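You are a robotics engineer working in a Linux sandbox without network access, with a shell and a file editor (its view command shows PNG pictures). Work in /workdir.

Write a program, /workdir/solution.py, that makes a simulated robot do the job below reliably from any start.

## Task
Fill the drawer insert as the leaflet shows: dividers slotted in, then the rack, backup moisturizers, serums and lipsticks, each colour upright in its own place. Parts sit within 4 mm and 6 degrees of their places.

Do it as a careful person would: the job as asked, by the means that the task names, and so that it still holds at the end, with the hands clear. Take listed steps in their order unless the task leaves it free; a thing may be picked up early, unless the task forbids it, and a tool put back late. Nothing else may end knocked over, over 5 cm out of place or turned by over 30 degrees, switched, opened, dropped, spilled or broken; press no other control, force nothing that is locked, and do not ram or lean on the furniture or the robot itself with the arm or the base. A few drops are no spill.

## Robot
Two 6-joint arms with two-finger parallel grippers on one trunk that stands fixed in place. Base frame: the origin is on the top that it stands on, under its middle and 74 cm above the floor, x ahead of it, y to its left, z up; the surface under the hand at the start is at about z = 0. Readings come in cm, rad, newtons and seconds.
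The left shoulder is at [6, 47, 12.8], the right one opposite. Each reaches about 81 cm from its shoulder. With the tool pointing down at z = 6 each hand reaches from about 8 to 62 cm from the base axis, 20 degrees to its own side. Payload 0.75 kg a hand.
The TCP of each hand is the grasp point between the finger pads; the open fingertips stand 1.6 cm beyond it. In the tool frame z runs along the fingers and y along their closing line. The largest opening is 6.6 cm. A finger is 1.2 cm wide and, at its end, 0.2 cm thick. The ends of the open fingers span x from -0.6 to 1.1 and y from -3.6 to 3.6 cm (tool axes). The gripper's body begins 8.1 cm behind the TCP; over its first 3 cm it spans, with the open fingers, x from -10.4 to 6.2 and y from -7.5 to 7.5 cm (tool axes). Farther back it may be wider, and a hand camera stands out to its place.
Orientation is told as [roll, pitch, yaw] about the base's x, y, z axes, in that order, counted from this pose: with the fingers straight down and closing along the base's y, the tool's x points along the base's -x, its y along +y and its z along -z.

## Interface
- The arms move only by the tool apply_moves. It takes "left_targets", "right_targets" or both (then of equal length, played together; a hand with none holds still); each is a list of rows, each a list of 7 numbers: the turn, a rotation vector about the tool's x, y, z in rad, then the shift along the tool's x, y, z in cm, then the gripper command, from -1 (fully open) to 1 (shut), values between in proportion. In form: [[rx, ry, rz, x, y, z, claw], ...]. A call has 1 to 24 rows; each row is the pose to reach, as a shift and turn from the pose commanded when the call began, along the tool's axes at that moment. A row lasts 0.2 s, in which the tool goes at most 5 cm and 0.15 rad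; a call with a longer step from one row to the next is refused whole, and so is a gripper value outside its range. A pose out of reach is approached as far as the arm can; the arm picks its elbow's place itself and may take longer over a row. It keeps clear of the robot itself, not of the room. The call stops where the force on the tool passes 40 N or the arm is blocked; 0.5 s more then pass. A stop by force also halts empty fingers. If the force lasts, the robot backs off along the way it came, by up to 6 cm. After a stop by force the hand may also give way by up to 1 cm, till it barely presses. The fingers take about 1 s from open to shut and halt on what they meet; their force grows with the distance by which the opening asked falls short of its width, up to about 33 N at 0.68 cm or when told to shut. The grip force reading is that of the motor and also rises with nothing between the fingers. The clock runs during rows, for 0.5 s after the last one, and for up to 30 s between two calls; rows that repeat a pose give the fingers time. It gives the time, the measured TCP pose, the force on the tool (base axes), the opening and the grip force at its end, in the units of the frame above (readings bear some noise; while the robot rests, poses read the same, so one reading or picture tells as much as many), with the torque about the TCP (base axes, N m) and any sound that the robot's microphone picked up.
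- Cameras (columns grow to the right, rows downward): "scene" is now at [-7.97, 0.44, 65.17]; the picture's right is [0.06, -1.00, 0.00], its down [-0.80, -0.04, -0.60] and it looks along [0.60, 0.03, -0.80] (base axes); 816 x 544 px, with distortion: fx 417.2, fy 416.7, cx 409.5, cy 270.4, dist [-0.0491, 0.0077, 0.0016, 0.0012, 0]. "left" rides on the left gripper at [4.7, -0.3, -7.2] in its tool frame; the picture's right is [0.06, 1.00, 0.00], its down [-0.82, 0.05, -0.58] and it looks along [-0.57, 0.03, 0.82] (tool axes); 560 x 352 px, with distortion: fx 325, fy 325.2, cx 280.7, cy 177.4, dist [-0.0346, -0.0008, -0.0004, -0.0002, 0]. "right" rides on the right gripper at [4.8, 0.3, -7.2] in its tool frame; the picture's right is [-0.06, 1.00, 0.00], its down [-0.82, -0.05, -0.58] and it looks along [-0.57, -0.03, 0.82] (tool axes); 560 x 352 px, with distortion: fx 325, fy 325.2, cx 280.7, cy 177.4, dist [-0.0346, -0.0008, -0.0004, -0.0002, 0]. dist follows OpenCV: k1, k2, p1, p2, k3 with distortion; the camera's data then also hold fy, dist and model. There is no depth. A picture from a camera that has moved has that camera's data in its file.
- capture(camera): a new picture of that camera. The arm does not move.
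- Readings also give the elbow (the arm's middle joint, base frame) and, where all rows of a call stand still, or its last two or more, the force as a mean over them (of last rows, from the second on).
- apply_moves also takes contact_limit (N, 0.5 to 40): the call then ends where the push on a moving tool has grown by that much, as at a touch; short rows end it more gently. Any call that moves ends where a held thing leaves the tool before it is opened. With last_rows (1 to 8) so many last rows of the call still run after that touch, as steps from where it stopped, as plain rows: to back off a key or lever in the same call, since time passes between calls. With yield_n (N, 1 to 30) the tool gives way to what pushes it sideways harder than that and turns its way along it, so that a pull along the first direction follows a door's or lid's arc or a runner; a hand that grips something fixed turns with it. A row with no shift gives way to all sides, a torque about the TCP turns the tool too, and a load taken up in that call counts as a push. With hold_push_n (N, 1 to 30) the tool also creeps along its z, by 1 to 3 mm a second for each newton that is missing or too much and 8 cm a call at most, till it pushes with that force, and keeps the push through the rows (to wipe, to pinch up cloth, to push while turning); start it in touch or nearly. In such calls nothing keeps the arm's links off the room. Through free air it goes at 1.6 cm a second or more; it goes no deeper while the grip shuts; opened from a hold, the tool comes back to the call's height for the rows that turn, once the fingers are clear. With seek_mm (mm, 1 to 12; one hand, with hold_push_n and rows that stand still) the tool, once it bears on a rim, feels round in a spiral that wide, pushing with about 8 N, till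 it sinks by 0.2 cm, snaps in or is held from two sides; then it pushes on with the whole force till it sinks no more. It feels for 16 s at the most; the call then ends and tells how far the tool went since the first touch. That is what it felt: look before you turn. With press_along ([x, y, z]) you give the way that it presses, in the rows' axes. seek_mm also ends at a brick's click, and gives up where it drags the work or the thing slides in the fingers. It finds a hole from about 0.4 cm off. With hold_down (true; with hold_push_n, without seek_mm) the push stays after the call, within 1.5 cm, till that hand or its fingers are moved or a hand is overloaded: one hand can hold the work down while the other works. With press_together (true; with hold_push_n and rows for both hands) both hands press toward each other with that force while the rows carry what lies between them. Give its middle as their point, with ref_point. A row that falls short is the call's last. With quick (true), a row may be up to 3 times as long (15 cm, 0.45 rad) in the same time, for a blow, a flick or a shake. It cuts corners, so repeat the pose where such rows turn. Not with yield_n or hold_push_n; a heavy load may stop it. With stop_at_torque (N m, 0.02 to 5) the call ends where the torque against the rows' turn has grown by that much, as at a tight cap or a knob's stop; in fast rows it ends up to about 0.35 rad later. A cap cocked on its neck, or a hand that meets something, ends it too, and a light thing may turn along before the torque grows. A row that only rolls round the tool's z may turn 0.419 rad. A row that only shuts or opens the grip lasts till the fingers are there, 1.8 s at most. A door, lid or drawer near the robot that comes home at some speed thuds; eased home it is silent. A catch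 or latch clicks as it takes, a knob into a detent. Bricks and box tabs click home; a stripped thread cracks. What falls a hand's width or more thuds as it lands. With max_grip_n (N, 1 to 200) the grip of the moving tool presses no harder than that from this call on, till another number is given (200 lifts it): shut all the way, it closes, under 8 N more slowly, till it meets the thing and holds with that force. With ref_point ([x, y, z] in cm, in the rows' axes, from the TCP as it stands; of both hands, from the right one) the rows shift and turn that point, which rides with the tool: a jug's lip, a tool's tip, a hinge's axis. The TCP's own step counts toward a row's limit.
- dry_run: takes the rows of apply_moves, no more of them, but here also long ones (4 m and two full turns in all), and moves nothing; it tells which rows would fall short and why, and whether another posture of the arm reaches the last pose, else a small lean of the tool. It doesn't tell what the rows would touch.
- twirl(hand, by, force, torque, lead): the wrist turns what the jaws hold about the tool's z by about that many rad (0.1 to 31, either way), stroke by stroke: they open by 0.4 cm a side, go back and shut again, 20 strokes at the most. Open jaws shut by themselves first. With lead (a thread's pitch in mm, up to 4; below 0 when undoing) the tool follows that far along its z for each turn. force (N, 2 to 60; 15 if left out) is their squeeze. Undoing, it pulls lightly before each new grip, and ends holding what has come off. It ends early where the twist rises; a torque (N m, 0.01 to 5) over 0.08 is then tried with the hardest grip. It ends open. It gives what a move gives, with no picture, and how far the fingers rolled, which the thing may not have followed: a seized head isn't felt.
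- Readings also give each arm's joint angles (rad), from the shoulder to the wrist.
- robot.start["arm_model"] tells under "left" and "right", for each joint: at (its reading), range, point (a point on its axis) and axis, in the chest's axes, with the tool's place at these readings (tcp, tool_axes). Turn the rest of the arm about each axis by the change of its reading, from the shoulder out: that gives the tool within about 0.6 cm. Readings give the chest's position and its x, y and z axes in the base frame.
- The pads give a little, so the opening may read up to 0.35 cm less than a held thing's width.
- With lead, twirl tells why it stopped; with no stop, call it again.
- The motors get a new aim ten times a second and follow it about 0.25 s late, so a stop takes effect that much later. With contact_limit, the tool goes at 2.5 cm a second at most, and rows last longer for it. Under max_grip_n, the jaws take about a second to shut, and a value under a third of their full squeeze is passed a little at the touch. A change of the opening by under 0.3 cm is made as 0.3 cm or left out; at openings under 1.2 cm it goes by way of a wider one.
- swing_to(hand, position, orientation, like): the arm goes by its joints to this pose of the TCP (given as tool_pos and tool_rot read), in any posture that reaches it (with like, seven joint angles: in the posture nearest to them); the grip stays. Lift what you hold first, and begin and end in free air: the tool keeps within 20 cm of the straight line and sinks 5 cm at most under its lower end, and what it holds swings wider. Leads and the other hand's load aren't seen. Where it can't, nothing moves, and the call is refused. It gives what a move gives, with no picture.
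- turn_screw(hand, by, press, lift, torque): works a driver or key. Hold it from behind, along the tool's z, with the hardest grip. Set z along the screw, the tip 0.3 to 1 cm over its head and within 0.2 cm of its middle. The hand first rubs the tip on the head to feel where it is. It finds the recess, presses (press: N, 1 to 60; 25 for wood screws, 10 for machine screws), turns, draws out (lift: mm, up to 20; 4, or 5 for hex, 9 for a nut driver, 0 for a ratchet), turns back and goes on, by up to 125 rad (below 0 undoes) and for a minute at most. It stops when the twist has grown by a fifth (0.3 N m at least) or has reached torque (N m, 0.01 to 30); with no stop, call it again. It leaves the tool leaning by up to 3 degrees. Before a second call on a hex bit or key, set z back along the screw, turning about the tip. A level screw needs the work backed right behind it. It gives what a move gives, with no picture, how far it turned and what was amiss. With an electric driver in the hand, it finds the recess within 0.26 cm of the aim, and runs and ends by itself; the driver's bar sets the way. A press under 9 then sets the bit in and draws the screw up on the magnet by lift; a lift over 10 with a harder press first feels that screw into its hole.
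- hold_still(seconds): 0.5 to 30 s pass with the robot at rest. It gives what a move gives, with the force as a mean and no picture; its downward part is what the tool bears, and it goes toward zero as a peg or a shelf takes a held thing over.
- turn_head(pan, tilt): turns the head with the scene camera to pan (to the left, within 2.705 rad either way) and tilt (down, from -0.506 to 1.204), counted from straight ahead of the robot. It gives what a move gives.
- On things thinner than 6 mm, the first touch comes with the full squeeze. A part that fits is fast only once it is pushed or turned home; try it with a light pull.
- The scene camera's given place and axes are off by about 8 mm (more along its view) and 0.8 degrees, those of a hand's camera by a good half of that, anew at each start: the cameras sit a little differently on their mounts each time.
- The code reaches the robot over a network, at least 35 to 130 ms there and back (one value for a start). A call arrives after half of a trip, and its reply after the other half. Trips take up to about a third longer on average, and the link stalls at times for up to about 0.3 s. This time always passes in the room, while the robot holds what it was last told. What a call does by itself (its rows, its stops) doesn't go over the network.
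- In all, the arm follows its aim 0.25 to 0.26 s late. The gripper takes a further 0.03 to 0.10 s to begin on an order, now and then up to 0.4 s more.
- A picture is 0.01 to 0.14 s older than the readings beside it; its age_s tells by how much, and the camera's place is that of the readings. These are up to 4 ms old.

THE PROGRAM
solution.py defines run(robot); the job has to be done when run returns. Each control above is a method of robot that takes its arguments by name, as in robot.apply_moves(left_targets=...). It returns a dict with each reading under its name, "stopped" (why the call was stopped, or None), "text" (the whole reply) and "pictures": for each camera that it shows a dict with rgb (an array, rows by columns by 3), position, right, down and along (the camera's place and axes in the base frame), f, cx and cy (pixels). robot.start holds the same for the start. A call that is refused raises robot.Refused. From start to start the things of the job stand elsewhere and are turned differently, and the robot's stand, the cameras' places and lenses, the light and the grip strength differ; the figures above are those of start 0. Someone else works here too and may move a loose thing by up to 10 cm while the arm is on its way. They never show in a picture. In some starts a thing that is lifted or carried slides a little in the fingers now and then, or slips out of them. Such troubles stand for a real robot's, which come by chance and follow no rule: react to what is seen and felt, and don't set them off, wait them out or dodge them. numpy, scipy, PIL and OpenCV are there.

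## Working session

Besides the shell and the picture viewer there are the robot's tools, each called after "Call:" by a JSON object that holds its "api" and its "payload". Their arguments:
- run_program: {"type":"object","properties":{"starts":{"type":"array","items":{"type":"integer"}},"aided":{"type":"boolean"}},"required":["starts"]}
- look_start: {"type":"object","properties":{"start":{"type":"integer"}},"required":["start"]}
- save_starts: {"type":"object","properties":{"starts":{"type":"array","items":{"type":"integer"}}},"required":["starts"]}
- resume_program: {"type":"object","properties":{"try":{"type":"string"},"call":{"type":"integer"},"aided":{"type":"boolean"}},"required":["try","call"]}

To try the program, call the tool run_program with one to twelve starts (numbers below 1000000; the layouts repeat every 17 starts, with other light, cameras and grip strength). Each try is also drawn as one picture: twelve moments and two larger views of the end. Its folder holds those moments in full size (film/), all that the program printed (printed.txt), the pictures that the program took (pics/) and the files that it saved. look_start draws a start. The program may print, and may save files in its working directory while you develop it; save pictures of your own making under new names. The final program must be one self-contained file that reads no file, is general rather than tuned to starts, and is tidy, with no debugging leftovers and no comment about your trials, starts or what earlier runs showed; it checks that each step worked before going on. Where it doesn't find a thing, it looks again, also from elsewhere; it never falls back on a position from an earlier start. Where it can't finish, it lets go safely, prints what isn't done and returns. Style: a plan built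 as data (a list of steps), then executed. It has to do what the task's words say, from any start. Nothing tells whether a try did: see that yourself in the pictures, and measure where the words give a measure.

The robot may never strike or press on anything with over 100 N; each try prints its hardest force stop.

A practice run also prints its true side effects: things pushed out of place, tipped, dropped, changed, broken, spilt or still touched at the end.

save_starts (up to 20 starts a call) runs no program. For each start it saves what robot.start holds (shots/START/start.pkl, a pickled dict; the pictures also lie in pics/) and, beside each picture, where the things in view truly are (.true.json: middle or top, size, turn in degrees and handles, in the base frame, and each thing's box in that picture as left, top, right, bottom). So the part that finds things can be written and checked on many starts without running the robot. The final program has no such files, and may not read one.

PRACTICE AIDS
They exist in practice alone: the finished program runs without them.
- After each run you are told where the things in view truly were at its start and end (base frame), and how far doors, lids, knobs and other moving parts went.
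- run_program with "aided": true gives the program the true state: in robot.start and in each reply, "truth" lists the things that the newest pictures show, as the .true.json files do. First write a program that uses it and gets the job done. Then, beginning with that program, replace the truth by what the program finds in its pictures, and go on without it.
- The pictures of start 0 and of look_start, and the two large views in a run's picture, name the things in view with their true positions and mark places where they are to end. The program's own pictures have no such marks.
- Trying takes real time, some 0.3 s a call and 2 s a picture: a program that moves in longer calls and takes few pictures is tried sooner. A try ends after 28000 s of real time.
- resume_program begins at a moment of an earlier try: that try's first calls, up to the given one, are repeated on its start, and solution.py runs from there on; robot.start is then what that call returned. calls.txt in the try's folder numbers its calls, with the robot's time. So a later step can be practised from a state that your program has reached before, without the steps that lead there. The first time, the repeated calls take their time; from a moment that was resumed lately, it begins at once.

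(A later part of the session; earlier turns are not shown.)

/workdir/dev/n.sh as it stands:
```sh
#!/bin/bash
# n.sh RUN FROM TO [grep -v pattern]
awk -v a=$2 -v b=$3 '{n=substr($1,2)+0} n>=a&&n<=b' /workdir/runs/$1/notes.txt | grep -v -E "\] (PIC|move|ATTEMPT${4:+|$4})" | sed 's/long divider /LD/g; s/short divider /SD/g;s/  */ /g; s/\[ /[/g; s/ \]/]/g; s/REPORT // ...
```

Call:
{"api": "run_program", "payload": {"starts": [83,55,65,67,54,57,58,60,63,64,53,56]}}

```text
start 83: the program ran to its end; ended at 520 s after 373 calls; force stops 0; side effects: none; picture: runs/019_start83/film.png
truly, at the start (base frame, cm): drawer insert middle [38.0, 3.1, 2.8], turned -91.0 degrees; long divider middle [25.2, 0.4, 2.3], turned -90.0 degrees; long divider middle [21.8, 0.4, 2.3], turned -90.0 degrees; short divider middle [43.6, -19.1, 2.3], turned 0.0 degrees; short divider middle [43.6, -22.6, 2.3], turned 0.0 degrees; short divider middle [43.6, -26.1, 2.3], turned 0.0 degrees; backup moisturizer middle [37.9, 22.6, 3.3], turned -117.0 degrees; backup moisturizer middle [45.8, 28.2, 3.3], turned 130.0 degrees; backup moisturizer middle [37.7, 31.8, 3.3], turned -81.0 degrees; backup moisturizer middle [29.3, 43.2, 3.3], turned -119.0 degrees; face serum middle [10.8, 14.1, 4.5], turned -72.0 degrees; face serum middle [29.5, 20.4, 5.4], turned -83.0 degrees; face serum middle [44.0, 39.9, 5.4], turned -27.0 degrees; face serum middle [12.4, 33.9, 1.8], turned 84.0 degrees; lipstick rack middle [21.4, -33.0, 3.0], turned -176.0 degrees; lipstick middle [14.8, -11.4, 0.9], turned 99.0 degrees
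truly, at the end (base frame, cm): drawer insert middle [39.6, 2.8, 2.8], turned -92.0 degrees; long divider middle [36.5, 2.8, 3.2], turned -92.0 degrees; long divider middle [42.4, 2.6, 3.2], turned -92.0 degrees; short divider middle [21.2, -9.7, 3.2], turned -90.0 degrees; short divider middle [43.6, -22.6, 2.3], turned 0.0 degrees; short divider middle [43.6, -26.1, 2.3], turned 0.0 degrees; backup moisturizer middle [37.9, 22.6, 3.3], turned -117.0 degrees; backup moisturizer middle [45.8, 28.2, 3.3], turned 130.0 degrees; backup moisturizer middle [37.7, 31.8, 3.3], turned -81.0 degrees; backup moisturizer middle [29.3, 43.2, 3.3], turned -119.0 degrees; face serum middle [10.8, 14.1, 4.5], turned -72.0 degrees; face serum middle [29.5, 20.4, 5.4], turned -83.0 degrees; face serum middle [44.0, 39.9, 5.4], turned -27.0 degrees; face serum middle [12.4, 33.9, 1.8], turned 84.0 degrees; lipstick rack middle [21.4, -33.0, 3.0], turned -176.0 degrees; lipstick middle [14.8, -11.4, 0.9], turned 99.0 degrees
missing []
short divider: the short divider 2 does not go in
short divider: there is no place to set the short divider 2 down
short divider: there is no place to set the short divider 2 down
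short divider: there is no place to set the short divider 2 down
short divider: there is no place to set the short divider 2 down
short divider: there is no place to set the short divider 2 down
short divider: there is no place to set the short divider 2 down
short divider: there is no place to set the short divider 2 down
short divider: there is no place to set the short divider 2 down
short divider: there is no place to set the short divider 2 down
short divider: there is no place to set the short divider 2 down
short divider: there is no place to set the short divider 2 down
there is no place to set the short divider 2 down
Not done: short divider, short divider, short divider, rack, green jar, pink jar, blue jar, white jar, teal serum, yellow serum, black serum, brown serum, red lipstick, pink lipstick, orange lipstick, purple lipstick, black lipstick

start 55: the program ran to its end; ended at 590 s after 866 calls; force stops 0; side effects: none; picture: runs/019_start55/film.png
truly, at the start (base frame, cm): drawer insert middle [39.7, 0.4, 2.8], turned -90.0 degrees; long divider middle [25.2, 0.4, 2.3], turned -90.0 degrees; long divider middle [21.8, 0.4, 2.3], turned -90.0 degrees; short divider middle [43.6, -19.1, 2.3], turned 0.0 degrees; short divider middle [43.6, -22.6, 2.3], turned 0.0 degrees; short divider middle [43.6, -26.1, 2.3], turned 0.0 degrees; backup moisturizer middle [37.9, 22.6, 3.3], turned -117.0 degrees; backup moisturizer middle [28.6, 43.3, 3.3], turned -29.0 degrees; backup moisturizer middle [42.2, 43.6, 3.3], turned -145.0 degrees; backup moisturizer middle [47.1, 22.4, 3.3], turned -63.0 degrees; face serum middle [24.2, 36.2, 5.4], turned -77.0 degrees; face serum middle [29.3, 20.3, 5.4], turned 96.0 degrees; face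 serum middle [36.4, 31.9, 5.4], turned -48.0 degrees; face serum middle [23.2, 22.2, 5.4], turned 101.0 degrees; lipstick rack middle [36.9, -39.4, 3.0], turned 0.0 degrees; lipstick middle [16.8, -14.5, 3.7], turned -81.0 degrees
truly, at the end (base frame, cm): drawer insert middle [46.7, 6.5, 2.8], turned -60.0 degrees; long divider middle [55.2, 26.8, 2.5], turned -85.0 degrees; long divider middle [49.1, 7.9, 3.2], turned -60.0 degrees; short divider middle [35.0, -1.6, 1.1], turned -63.0 degrees; short divider middle [43.6, -22.6, 2.3], turned 0.0 degrees; short divider middle [43.6, -26.1, 2.3], turned 0.0 degrees; backup moisturizer middle [37.9, 22.6, 3.3], turned -117.0 degrees; backup moisturizer middle [28.6, 43.3, 3.3], turned -29.0 degrees; backup moisturizer middle [42.2, 43.6, 3.3], turned -145.0 degrees; backup moisturizer middle [45.5, 26.1, 3.3], turned -56.0 degrees; face serum middle [24.2, 36.2, 5.4], turned -77.0 degrees; face serum middle [29.3, 20.3, 5.4], turned 96.0 degrees; face serum middle [36.4, 31.9, 5.4], turned -48.0 degrees; face serum middle [23.2, 22.2, 5.4], turned 101.0 degrees; lipstick rack middle [36.9, -39.4, 3.0], turned 0.0 degrees; lipstick middle [16.8, -14.5, 3.7], turned -81.0 degrees
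missing []
short divider: the left arm was stopped: stopped in row 21 (left hand): the held thing left the tool; the commanded pose is now the measured one
short divider: not in sight where it was: insert, green jar
short divider: not in sight where it was: short divider 3
short divider: the short divider 3 has shifted too far in the fingers
short divider: there is no place to set the short divider 3 down
short divider: there is no place to set the short divider 3 down
short divider: there is no place to set the short divider 3 down
short divider: there is no place to set the short divider 3 down
short divider: there is no place to set the short divider 3 down
short divider: there is no place to set the short divider 3 down
short divider: there is no place to set the short divider 3 down
there is no place to set the short divider 3 down
Not done: short divider, short divider, short divider, rack, green jar, pink jar, blue jar, white jar, teal serum, yellow serum, black serum, brown serum, red lipstick, pink lipstick, orange lipstick, purple lipstick, black lipstick

start 65: the program ran to its end; ended at 1859 s after 1466 calls; force stops 0; side effects: none; picture: runs/019_start65/film.png
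truly, at the start (base frame, cm): drawer insert middle [39.7, 5.4, 2.8], turned -90.0 degrees; long divider middle [25.2, 5.4, 2.3], turned -90.0 degrees; long divider middle [21.8, 5.4, 2.3], turned -90.0 degrees; short divider middle [43.6, -14.1, 2.3], turned 0.0 degrees; short divider middle [43.6, -17.6, 2.3], turned 0.0 degrees; short divider middle [43.6, -21.1, 2.3], turned 0.0 degrees; backup moisturizer middle [37.9, 27.6, 3.3], turned -117.0 degrees; backup moisturizer middle [44.8, 45.5, 3.3], turned -39.0 degrees; backup moisturizer middle [23.7, 49.3, 3.3], turned 76.0 degrees; backup moisturizer middle [47.1, 27.4, 3.3], turned -63.0 degrees; face serum middle [20.0, 36.7, 5.4], turned -132.0 degrees; face serum middle [29.5, 25.4, 5.4], turned -83.0 degrees; face serum middle [32.5, 38.7, 5.4], turned 153.0 degrees; face serum middle [12.2, 23.2, 1.8], turned 93.0 degrees; lipstick rack middle [39.2, -41.4, 2.9], turned 92.0 degrees; lipstick middle [9.6, 8.5, 3.7], turned -51.0 degrees
truly, at the end (base frame, cm): drawer insert middle [39.9, 5.4, 2.8], turned -90.0 degrees; long divider middle [36.8, 5.5, 3.2], turned -90.0 degrees; long divider middle [42.8, 5.4, 3.2], turned -90.0 degrees; short divider middle [42.7, 12.5, 3.2], turned 0.0 degrees; short divider middle [42.7, -1.6, 3.2], turned 0.0 degrees; short divider middle [42.7, 5.4, 3.2], turned 0.0 degrees; backup moisturizer middle [46.2, 16.1, 4.2], turned -146.0 degrees; backup moisturizer middle [46.2, 9.0, 4.2], turned -75.0 degrees; backup moisturizer middle [46.4, 1.9, 4.2], turned -57.0 degrees; backup moisturizer middle [46.3, -5.1, 4.2], turned -93.0 degrees; face serum middle [40.0, 16.0, 6.3], turned -103.0 degrees; face serum middle [39.8, 8.9, 6.3], turned -47.0 degrees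; face serum middle [39.8, 1.9, 6.3], turned 151.0 degrees; face serum middle [39.8, -5.3, 6.3], turned -147.0 degrees; lipstick rack middle [32.9, 5.5, 3.9], turned -90.0 degrees; lipstick middle [32.9, 16.0, 6.9], turned -89.0 degrees
missing []
The insert is filled.

start 67: the program ran to its end; ended at 2317 s after 5344 calls; force stops 0; side effects: none; picture: runs/019_start67/film.png
truly, at the start (base frame, cm): drawer insert middle [39.7, 5.4, 2.8], turned -90.0 degrees; long divider middle [25.2, 5.4, 2.3], turned -90.0 degrees; long divider middle [21.8, 5.4, 2.3], turned -90.0 degrees; short divider middle [43.6, -14.1, 2.3], turned 0.0 degrees; short divider middle [43.6, -17.6, 2.3], turned 0.0 degrees; short divider middle [43.6, -21.1, 2.3], turned 0.0 degrees; backup moisturizer middle [36.0, 34.1, 3.3], turned 73.0 degrees; backup moisturizer middle [40.4, 46.5, 3.3], turned -173.0 degrees; backup moisturizer middle [46.5, 30.0, 3.3], turned 87.0 degrees; backup moisturizer middle [45.4, 37.1, 3.3], turned 83.0 degrees; face serum middle [19.9, 42.4, 5.4], turned 103.0 degrees; face serum middle [25.9, 26.0, 5.4], turned 0.0 degrees; face serum middle [21.0, 55.3, 1.8], turned 180.0 degrees; face serum middle [13.4, 29.0, 1.8], turned -92.0 degrees; lipstick rack middle [32.5, -38.1, 3.0], turned 3.0 degrees; lipstick middle [13.5, 0.2, 3.7], turned 119.0 degrees
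truly, at the end (base frame, cm): drawer insert middle [39.9, 5.3, 2.8], turned -90.0 degrees; long divider middle [36.7, 5.3, 3.2], turned -90.0 degrees; long divider middle [42.7, 5.3, 3.2], turned -90.0 degrees; short divider middle [42.6, 12.4, 3.2], turned -1.0 degrees; short divider middle [42.6, 5.2, 3.2], turned 0.0 degrees; short divider middle [42.5, -1.8, 3.2], turned 0.0 degrees; backup moisturizer middle [46.2, 16.0, 4.2], turned 45.0 degrees; backup moisturizer middle [46.0, 8.9, 4.2], turned 148.0 degrees; backup moisturizer middle [46.1, 1.7, 4.2], turned 64.0 degrees; backup moisturizer middle [46.1, -5.4, 4.2], turned 75.0 degrees; face serum middle [39.8, 16.0, 6.3], turned 135.0 degrees; face serum middle [39.7, 8.8, 6.3], turned 12.0 degrees; face serum middle [21.0, 55.3, 1.8], turned 180.0 degrees; face serum middle [39.5, -5.4, 6.3], turned 122.0 degrees; lipstick rack middle [32.9, 5.4, 3.9], turned 90.0 degrees; lipstick middle [33.0, 15.8, 6.9], turned 148.0 degrees
missing []
yellow serum: neither hand can get at the yellow serum
yellow serum: neither hand can get at the yellow serum
yellow serum: neither hand can get at the yellow serum
yellow serum: neither hand can get at the yellow serum
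yellow serum: neither hand can get at the yellow serum
yellow serum: neither hand can get at the yellow serum
yellow serum: neither hand can get at the yellow serum
yellow serum: neither hand can get at the yellow serum
yellow serum: neither hand can get at the yellow serum
yellow serum: neither hand can get at the yellow serum
yellow serum: neither hand can get at the yellow serum
yellow serum: neither hand can get at the yellow serum
yellow serum: neither hand can get at the yellow serum
yellow serum: neither hand can get at the yellow serum
yellow serum: neither hand can get at the yellow serum
yellow serum: neither hand can get at the yellow serum
yellow serum: neither hand can get at the yellow serum
yellow serum: neither hand can get at the yellow serum
yellow serum: neither hand can get at the yellow serum
yellow serum: neither hand can get at the yellow serum
yellow serum: neither hand can get at the yellow serum
yellow serum: neither hand can get at the yellow serum
yellow serum: neither hand can get at the yellow serum
yellow serum: neither hand can get at the yellow serum
Not done: yellow serum

start 54: the program ran to its end; ended at 1650 s after 1303 calls; force stops 0; side effects: none; picture: runs/019_start54/film.png
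truly, at the start (base frame, cm): drawer insert middle [39.7, 5.4, 2.8], turned -90.0 degrees; long divider middle [25.2, 5.4, 2.3], turned -90.0 degrees; long divider middle [21.8, 5.4, 2.3], turned -90.0 degrees; short divider middle [43.6, -14.1, 2.3], turned 0.0 degrees; short divider middle [43.6, -17.6, 2.3], turned 0.0 degrees; short divider middle [43.6, -21.1, 2.3], turned 0.0 degrees; backup moisturizer middle [23.6, 47.8, 3.3], turned 9.0 degrees; backup moisturizer middle [37.7, 30.5, 3.3], turned 9.0 degrees; backup moisturizer middle [42.1, 47.6, 3.3], turned -87.0 degrees; backup moisturizer middle [41.1, 38.0, 3.3], turned -92.0 degrees; face serum middle [13.5, 26.3, 1.8], turned -91.0 degrees; face serum middle [44.3, 25.8, 5.4], turned 167.0 degrees; face serum middle [31.6, 44.8, 5.4], turned -118.0 degrees; face serum middle [15.7, 18.8, 4.5], turned 167.0 degrees; lipstick rack middle [28.6, -36.0, 3.0], turned -6.0 degrees; lipstick middle [25.5, -21.5, 4.6], turned -10.0 degrees
truly, at the end (base frame, cm): drawer insert middle [39.9, 5.4, 2.8], turned -90.0 degrees; long divider middle [36.7, 5.4, 3.2], turned -90.0 degrees; long divider middle [42.7, 5.4, 3.2], turned -90.0 degrees; short divider middle [42.6, 12.5, 3.2], turned 0.0 degrees; short divider middle [42.6, 5.4, 3.2], turned 0.0 degrees; short divider middle [42.6, -1.7, 3.2], turned 0.0 degrees; backup moisturizer middle [46.2, 16.1, 4.2], turned -28.0 degrees; backup moisturizer middle [46.2, 8.9, 4.2], turned 0.0 degrees; backup moisturizer middle [46.2, 1.7, 4.2], turned -119.0 degrees; backup moisturizer middle [46.1, -5.3, 4.2], turned -101.0 degrees; face serum middle [39.6, 16.1, 6.3], turned 32.0 degrees; face serum middle [39.7, 8.9, 6.3], turned -135.0 degrees;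 face serum middle [39.8, 1.9, 6.3], turned -128.0 degrees; face serum middle [39.7, -5.0, 6.3], turned -160.0 degrees; lipstick rack middle [32.8, 5.5, 3.9], turned 90.0 degrees; lipstick middle [32.9, 16.0, 6.9], turned 41.0 degrees
missing []
The insert is filled.

start 57: the program ran to its end; ended at 1773 s after 1446 calls; force stops 0; side effects: none; picture: runs/019_start57/film.png
truly, at the start (base frame, cm): drawer insert middle [39.7, 5.4, 2.8], turned -90.0 degrees; long divider middle [25.2, 5.4, 2.3], turned -90.0 degrees; long divider middle [21.8, 5.4, 2.3], turned -90.0 degrees; short divider middle [43.6, -14.1, 2.3], turned 0.0 degrees; short divider middle [43.6, -17.6, 2.3], turned 0.0 degrees; short divider middle [43.6, -21.1, 2.3], turned 0.0 degrees; backup moisturizer middle [37.9, 27.6, 3.3], turned -117.0 degrees; backup moisturizer middle [45.1, 43.7, 3.3], turned -16.0 degrees; backup moisturizer middle [33.1, 39.6, 3.3], turned 112.0 degrees; backup moisturizer middle [45.1, 32.0, 3.3], turned 110.0 degrees; face serum middle [12.3, 27.1, 1.8], turned 87.0 degrees; face serum middle [29.5, 25.4, 5.4], turned -83.0 degrees; face serum middle [38.4, 48.4, 5.4], turned -79.0 degrees; face serum middle [25.0, 37.2, 5.4], turned 148.0 degrees; lipstick rack middle [36.9, -34.4, 3.0], turned 0.0 degrees; lipstick middle [19.7, -11.7, 4.6], turned 93.0 degrees
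truly, at the end (base frame, cm): drawer insert middle [39.8, 5.6, 2.8], turned -90.0 degrees; long divider middle [36.6, 5.6, 3.2], turned -90.0 degrees; long divider middle [42.6, 5.6, 3.2], turned -90.0 degrees; short divider middle [42.5, 12.6, 3.2], turned 0.0 degrees; short divider middle [42.5, -1.5, 3.2], turned 0.0 degrees; short divider middle [42.5, 5.6, 3.2], turned 0.0 degrees; backup moisturizer middle [46.0, 16.3, 4.2], turned -137.0 degrees; backup moisturizer middle [46.0, 9.1, 4.2], turned -56.0 degrees; backup moisturizer middle [46.0, 2.0, 4.2], turned 77.0 degrees; backup moisturizer middle [46.0, -5.0, 4.2], turned 64.0 degrees; face serum middle [39.5, 16.2, 6.3], turned -123.0 degrees; face serum middle [39.6, 9.1, 6.3], turned -53.0 degrees; face serum middle [39.8, 2.0, 6.3], turned -106.0 degrees; face serum middle [39.8, -5.0, 6.3], turned 120.0 degrees; lipstick rack middle [32.8, 5.6, 3.9], turned -90.0 degrees; lipstick middle [32.8, 16.1, 6.9], turned 126.0 degrees
missing []
rack: not in sight where it was: blue jar
The insert is filled.

start 58: the program ran to its end; ended at 2976 s after 3470 calls; force stops 0; side effects: none; picture: runs/019_start58/film.png
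truly, at the start (base frame, cm): drawer insert middle [39.7, 5.4, 2.8], turned -90.0 degrees; long divider middle [25.2, 5.4, 2.3], turned -90.0 degrees; long divider middle [21.8, 5.4, 2.3], turned -90.0 degrees; short divider middle [43.6, -14.1, 2.3], turned 0.0 degrees; short divider middle [43.6, -17.6, 2.3], turned 0.0 degrees; short divider middle [43.6, -21.1, 2.3], turned 0.0 degrees; backup moisturizer middle [37.9, 27.6, 3.3], turned -117.0 degrees; backup moisturizer middle [46.9, 36.6, 3.3], turned -99.0 degrees; backup moisturizer middle [26.1, 45.8, 3.3], turned 115.0 degrees; backup moisturizer middle [44.7, 45.9, 3.3], turned -10.0 degrees; face serum middle [13.7, 35.8, 1.8], turned 91.0 degrees; face serum middle [29.5, 25.4, 5.4], turned -83.0 degrees; face serum middle [36.3, 45.1, 5.4], turned -27.0 degrees; face serum middle [13.1, 24.4, 1.8], turned -86.0 degrees; lipstick rack middle [34.4, -37.8, 3.0], turned 175.0 degrees; lipstick middle [16.3, -2.1, 3.7], turned -176.0 degrees
truly, at the end (base frame, cm): drawer insert middle [39.8, 7.3, 2.8], turned -86.0 degrees; long divider middle [36.6, 7.2, 3.2], turned -86.0 degrees; long divider middle [42.6, 7.5, 3.2], turned -86.0 degrees; short divider middle [42.0, 14.6, 3.2], turned 3.0 degrees; short divider middle [42.9, 0.5, 3.2], turned 3.0 degrees; short divider middle [42.5, 7.5, 3.2], turned 3.0 degrees; backup moisturizer middle [45.3, 18.3, 4.2], turned -134.0 degrees; backup moisturizer middle [45.8, 11.3, 4.2], turned -97.0 degrees; backup moisturizer middle [46.2, 4.1, 4.2], turned 68.0 degrees; backup moisturizer middle [46.6, -2.9, 4.2], turned -85.0 degrees; face serum middle [39.0, 17.8, 6.3], turned -164.0 degrees; face serum middle [39.4, 10.9, 6.3], turned -37.0 degrees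; face serum middle [39.9, 3.7, 6.3], turned -34.0 degrees; face serum middle [40.2, -3.4, 6.3], turned 104.0 degrees; lipstick rack middle [33.1, 7.0, 3.9], turned -86.0 degrees; lipstick middle [32.5, 17.4, 6.9], turned -139.0 degrees
missing []
short divider: the short divider 2 does not go in
short divider: the short divider 2 has shifted too far in the fingers
short divider: the short divider 2 has shifted too far in the fingers
brown serum: neither hand can get at the brown serum
brown serum: neither hand can get at the brown serum
brown serum: neither hand can get at the brown serum
brown serum: neither hand can get at the brown serum
brown serum: neither hand can get at the brown serum
brown serum: neither hand can get at the brown serum
brown serum: neither hand can get at the brown serum
brown serum: neither hand can get at the brown serum
brown serum: neither hand can get at the brown serum
brown serum: neither hand can get at the brown serum
brown serum: neither hand can get at the brown serum
brown serum: neither hand can get at the brown serum
brown serum: the left arm was stopped: stopped in row 5 (left hand): the held thing left the tool; the commanded pose is now the measured one
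The insert is filled.

start 60: the program ran to its end; ended at 1631 s after 1309 calls; force stops 0; side effects: none; picture: runs/019_start60/film.png
truly, at the start (base frame, cm): drawer insert middle [39.7, 5.4, 2.8], turned -90.0 degrees; long divider middle [25.2, 5.4, 2.3], turned -90.0 degrees; long divider middle [21.8, 5.4, 2.3], turned -90.0 degrees; short divider middle [43.6, -14.1, 2.3], turned 0.0 degrees; short divider middle [43.6, -17.6, 2.3], turned 0.0 degrees; short divider middle [43.6, -21.1, 2.3], turned 0.0 degrees; backup moisturizer middle [37.9, 27.6, 3.3], turned -117.0 degrees; backup moisturizer middle [44.9, 40.1, 3.3], turned 79.0 degrees; backup moisturizer middle [45.3, 49.3, 3.3], turned -112.0 degrees; backup moisturizer middle [47.1, 27.4, 3.3], turned -63.0 degrees; face serum middle [21.5, 26.8, 5.4], turned 91.0 degrees; face serum middle [29.1, 26.6, 5.4], turned -102.0 degrees; face serum middle [37.2, 46.6, 5.4], turned -115.0 degrees; face serum middle [26.9, 43.7, 5.4], turned -11.0 degrees; lipstick rack middle [35.9, -38.0, 3.0], turned -166.0 degrees; lipstick middle [15.6, -7.6, 3.7], turned -6.0 degrees
truly, at the end (base frame, cm): drawer insert middle [39.9, 5.3, 2.8], turned -90.0 degrees; long divider middle [36.7, 5.4, 3.2], turned -90.0 degrees; long divider middle [42.7, 5.4, 3.2], turned -90.0 degrees; short divider middle [42.5, 12.5, 3.2], turned 0.0 degrees; short divider middle [42.6, -1.7, 3.2], turned 0.0 degrees; short divider middle [42.6, 5.4, 3.2], turned 0.0 degrees; backup moisturizer middle [46.0, 16.1, 4.2], turned -136.0 degrees; backup moisturizer middle [46.0, 9.0, 4.2], turned 57.0 degrees; backup moisturizer middle [46.0, 1.9, 4.2], turned -153.0 degrees; backup moisturizer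 middle [46.2, -5.3, 4.2], turned -98.0 degrees; face serum middle [39.8, 15.9, 6.3], turned 137.0 degrees; face serum middle [39.8, 8.9, 6.3], turned -56.0 degrees; face serum middle [39.6, 1.9, 6.3], turned -138.0 degrees; face serum middle [39.8, -5.3, 6.3], turned -56.0 degrees; lipstick rack middle [32.8, 5.2, 3.9], turned -90.0 degrees; lipstick middle [32.8, 15.6, 6.9], turned 30.0 degrees
missing []
The insert is filled.

start 63: the program ran to its end; ended at 1947 s after 1671 calls; force stops 0; side effects: none; picture: runs/019_start63/film.png
truly, at the start (base frame, cm): drawer insert middle [39.2, 6.6, 2.8], turned -91.0 degrees; long divider middle [25.2, 5.4, 2.3], turned -90.0 degrees; long divider middle [21.8, 5.4, 2.3], turned -90.0 degrees; short divider middle [43.6, -14.1, 2.3], turned 0.0 degrees; short divider middle [43.6, -17.6, 2.3], turned 0.0 degrees; short divider middle [43.6, -21.1, 2.3], turned 0.0 degrees; backup moisturizer middle [35.4, 42.8, 3.3], turned -75.0 degrees; backup moisturizer middle [37.8, 30.0, 3.3], turned -80.0 degrees; backup moisturizer middle [24.5, 47.2, 3.3], turned 105.0 degrees; backup moisturizer middle [46.0, 47.3, 3.3], turned 152.0 degrees; face serum middle [10.7, 12.1, 4.5], turned -44.0 degrees; face serum middle [45.2, 25.9, 5.4], turned -19.0 degrees; face serum middle [38.4, 55.4, 1.8], turned 180.0 degrees; face serum middle [20.6, 31.8, 5.4], turned 15.0 degrees; lipstick rack middle [36.9, -34.4, 3.0], turned 0.0 degrees; lipstick middle [9.0, 4.4, 3.7], turned -133.0 degrees
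truly, at the end (base frame, cm): drawer insert middle [39.4, 6.5, 2.8], turned -92.0 degrees; long divider middle [36.2, 6.6, 3.2], turned -92.0 degrees; long divider middle [42.2, 6.4, 3.2], turned -92.0 degrees; short divider middle [42.3, 13.5, 3.2], turned -2.0 degrees; short divider middle [41.9, -0.6, 3.2], turned -2.0 degrees; short divider middle [42.1, 6.4, 3.2], turned -2.0 degrees; backup moisturizer middle [45.9, 17.1, 4.2], turned -122.0 degrees; backup moisturizer middle [45.6, 10.0, 4.2], turned -104.0 degrees; backup moisturizer middle [45.6, 2.7, 4.2], turned 34.0 degrees; backup moisturizer middle [45.3, -4.2, 4.2], turned 77.0 degrees; face serum middle [39.5, 17.1, 6.3], turned 27.0 degrees; face serum middle [39.4, 9.9, 6.3], turned 52.0 degrees; face serum middle [39.3, 3.0, 6.3], turned 145.0 degrees; face serum middle [39.0, -4.0, 6.3], turned 45.0 degrees; lipstick rack middle [32.3, 6.8, 3.9], turned 88.0 degrees; lipstick middle [32.6, 17.1, 6.9], turned -147.0 degrees
missing []
yellow serum: not in sight where it was: pink lipstick
The insert is filled.

start 64: the program ran to its end; ended at 1634 s after 1389 calls; force stops 0; side effects: none; picture: runs/019_start64/film.png
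truly, at the start (base frame, cm): drawer insert middle [39.7, 5.4, 2.8], turned -90.0 degrees; long divider middle [25.2, 5.4, 2.3], turned -90.0 degrees; long divider middle [21.8, 5.4, 2.3], turned -90.0 degrees; short divider middle [43.6, -14.1, 2.3], turned 0.0 degrees; short divider middle [43.6, -17.6, 2.3], turned 0.0 degrees; short divider middle [43.6, -21.1, 2.3], turned 0.0 degrees; backup moisturizer middle [24.2, 49.0, 3.3], turned -118.0 degrees; backup moisturizer middle [44.5, 48.1, 3.3], turned 133.0 degrees; backup moisturizer middle [45.7, 39.7, 3.3], turned 59.0 degrees; backup moisturizer middle [45.5, 30.2, 3.3], turned 124.0 degrees; face serum middle [28.7, 33.1, 5.4], turned -1.0 degrees; face serum middle [27.0, 27.1, 5.4], turned 52.0 degrees; face serum middle [38.0, 40.7, 5.4], turned -35.0 degrees; face serum middle [19.8, 28.5, 5.4], turned -144.0 degrees; lipstick rack middle [36.9, -34.4, 3.0], turned 0.0 degrees; lipstick middle [15.0, -19.5, 0.9], turned 90.0 degrees
truly, at the end (base frame, cm): drawer insert middle [39.9, 5.4, 2.8], turned -90.0 degrees; long divider middle [36.7, 5.4, 3.2], turned -90.0 degrees; long divider middle [42.7, 5.4, 3.2], turned -90.0 degrees; short divider middle [42.6, 12.5, 3.2], turned 0.0 degrees; short divider middle [42.6, 5.4, 3.2], turned 0.0 degrees; short divider middle [42.6, -1.7, 3.2], turned 0.0 degrees; backup moisturizer middle [46.1, 16.1, 4.2], turned -161.0 degrees; backup moisturizer middle [46.1, 8.9, 4.2], turned 90.0 degrees; backup moisturizer middle [46.2, 1.8, 4.2], turned 46.0 degrees; backup moisturizer middle [46.2, -5.1, 4.2], turned 90.0 degrees; face serum middle [39.8, 16.0, 6.3], turned 25.0 degrees; face serum middle [39.7, 9.0, 6.3], turned 116.0 degrees; face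 serum middle [39.7, 1.9, 6.3], turned -45.0 degrees; face serum middle [39.7, -5.3, 6.3], turned -106.0 degrees; lipstick rack middle [32.9, 5.5, 3.9], turned 90.0 degrees; lipstick middle [32.9, 16.0, 6.9], turned -79.0 degrees
missing []
The insert is filled.

start 53: the program ran to its end; ended at 1754 s after 1543 calls; force stops 0; side effects: none; picture: runs/019_start53/film.png
truly, at the start (base frame, cm): drawer insert middle [39.0, 5.3, 2.8], turned -90.0 degrees; long divider middle [24.5, 5.2, 2.3], turned -90.0 degrees; long divider middle [21.1, 5.2, 2.3], turned -90.0 degrees; short divider middle [43.0, -14.2, 2.3], turned 0.0 degrees; short divider middle [43.0, -17.7, 2.3], turned 0.0 degrees; short divider middle [43.0, -21.2, 2.3], turned 0.0 degrees; backup moisturizer middle [22.7, 48.5, 3.3], turned 41.0 degrees; backup moisturizer middle [44.4, 48.2, 3.3], turned 39.0 degrees; backup moisturizer middle [40.7, 37.6, 3.3], turned 136.0 degrees; backup moisturizer middle [46.3, 27.3, 3.3], turned -63.0 degrees; face serum middle [29.5, 40.4, 5.4], turned -72.0 degrees; face serum middle [36.2, 26.0, 5.4], turned 116.0 degrees; face serum middle [35.0, 48.3, 5.4], turned -111.0 degrees; face serum middle [19.5, 39.4, 5.4], turned 33.0 degrees; lipstick rack middle [36.4, -34.6, 3.0], turned 0.0 degrees; lipstick middle [24.4, -26.3, 4.6], turned -51.0 degrees
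truly, at the end (base frame, cm): drawer insert middle [39.2, 5.1, 2.8], turned -90.0 degrees; long divider middle [36.0, 5.1, 3.2], turned -90.0 degrees; long divider middle [42.0, 5.1, 3.2], turned -90.0 degrees; short divider middle [41.8, 12.2, 3.2], turned 0.0 degrees; short divider middle [41.9, 5.1, 3.2], turned 0.0 degrees; short divider middle [41.9, -1.9, 3.2], turned 0.0 degrees; backup moisturizer middle [45.2, 15.8, 4.2], turned -29.0 degrees; backup moisturizer middle [45.4, 8.7, 4.2], turned 5.0 degrees; backup moisturizer middle [45.4, 1.4, 4.2], turned 106.0 degrees; backup moisturizer middle [45.4, -5.5, 4.2], turned -100.0 degrees; face serum middle [39.1, 15.8, 6.3], turned 12.0 degrees; face serum middle [39.1, 8.5, 6.3], turned 145.0 degrees; face serum middle [39.0, 1.5, 6.3], turned -134.0 degrees; face serum middle [39.1, -5.5, 6.3], turned -124.0 degrees; lipstick rack middle [32.3, 5.2, 3.9], turned 90.0 degrees; lipstick middle [32.3, 15.7, 6.9], turned -58.0 degrees
missing []
rack: the right arm was stopped: stopped in row 5 (right hand): the held thing left the tool; the commanded pose is now the measured one
brown serum: the left arm was stopped: stopped in row 5 (left hand): the held thing left the tool; the commanded pose is now the measured one
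brown serum: the left arm was stopped: stopped in row 7 (left hand): the held thing left the tool; the commanded pose is now the measured one
The insert is filled.

start 56: the program ran to its end; ended at 519 s after 391 calls; force stops 0; side effects: none; picture: runs/019_start56/film.png
truly, at the start (base frame, cm): drawer insert middle [39.7, 5.4, 2.8], turned -90.0 degrees; long divider middle [25.2, 5.4, 2.3], turned -90.0 degrees; long divider middle [21.8, 5.4, 2.3], turned -90.0 degrees; short divider middle [43.6, -14.1, 2.3], turned 0.0 degrees; short divider middle [43.6, -17.6, 2.3], turned 0.0 degrees; short divider middle [43.6, -21.1, 2.3], turned 0.0 degrees; backup moisturizer middle [28.7, 48.5, 3.3], turned 164.0 degrees; backup moisturizer middle [40.5, 37.5, 3.3], turned 23.0 degrees; backup moisturizer middle [20.5, 43.8, 3.3], turned 164.0 degrees; backup moisturizer middle [47.1, 27.4, 3.3], turned -63.0 degrees; face serum middle [28.9, 39.2, 5.4], turned -69.0 degrees; face serum middle [29.5, 25.4, 5.4], turned -83.0 degrees; face serum middle [39.0, 45.4, 5.4], turned 99.0 degrees; face serum middle [20.4, 29.7, 5.4], turned -85.0 degrees; lipstick rack middle [36.9, -34.4, 3.0], turned 0.0 degrees; lipstick middle [24.9, -26.5, 4.6], turned -141.0 degrees
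truly, at the end (base frame, cm): drawer insert middle [39.9, 5.2, 2.8], turned -90.0 degrees; long divider middle [36.7, 5.1, 3.2], turned -90.0 degrees; long divider middle [42.7, 5.2, 3.2], turned -90.0 degrees; short divider middle [21.8, -5.3, 2.3], turned -90.0 degrees; short divider middle [43.6, -17.6, 2.3], turned 0.0 degrees; short divider middle [43.6, -21.1, 2.3], turned 0.0 degrees; backup moisturizer middle [28.7, 48.5, 3.3], turned 164.0 degrees; backup moisturizer middle [40.5, 37.5, 3.3], turned 23.0 degrees; backup moisturizer middle [20.5, 43.8, 3.3], turned 164.0 degrees; backup moisturizer middle [47.1, 27.4, 3.3], turned -63.0 degrees; face serum middle [28.9, 39.2, 5.4], turned -69.0 degrees; face serum middle [29.5, 25.4, 5.4], turned -83.0 degrees; face serum middle [39.0, 45.4, 5.4], turned 99.0 degrees; face serum middle [20.4, 29.7, 5.4], turned -85.0 degrees; lipstick rack middle [36.9, -34.4, 3.0], turned 0.0 degrees; lipstick middle [24.9, -26.5, 4.6], turned -141.0 degrees
missing []
short divider: the short divider 1 does not go in
short divider: there is no place to set the short divider 1 down
short divider: there is no place to set the short divider 1 down
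short divider: there is no place to set the short divider 1 down
short divider: there is no place to set the short divider 1 down
short divider: there is no place to set the short divider 1 down
short divider: there is no place to set the short divider 1 down
short divider: there is no place to set the short divider 1 down
short divider: there is no place to set the short divider 1 down
short divider: there is no place to set the short divider 1 down
short divider: there is no place to set the short divider 1 down
short divider: there is no place to set the short divider 1 down
there is no place to set the short divider 1 down
Not done: short divider, short divider, short divider, rack, green jar, pink jar, blue jar, white jar, teal serum, yellow serum, black serum, brown serum, red lipstick, pink lipstick, orange lipstick, purple lipstick, black lipstick
```

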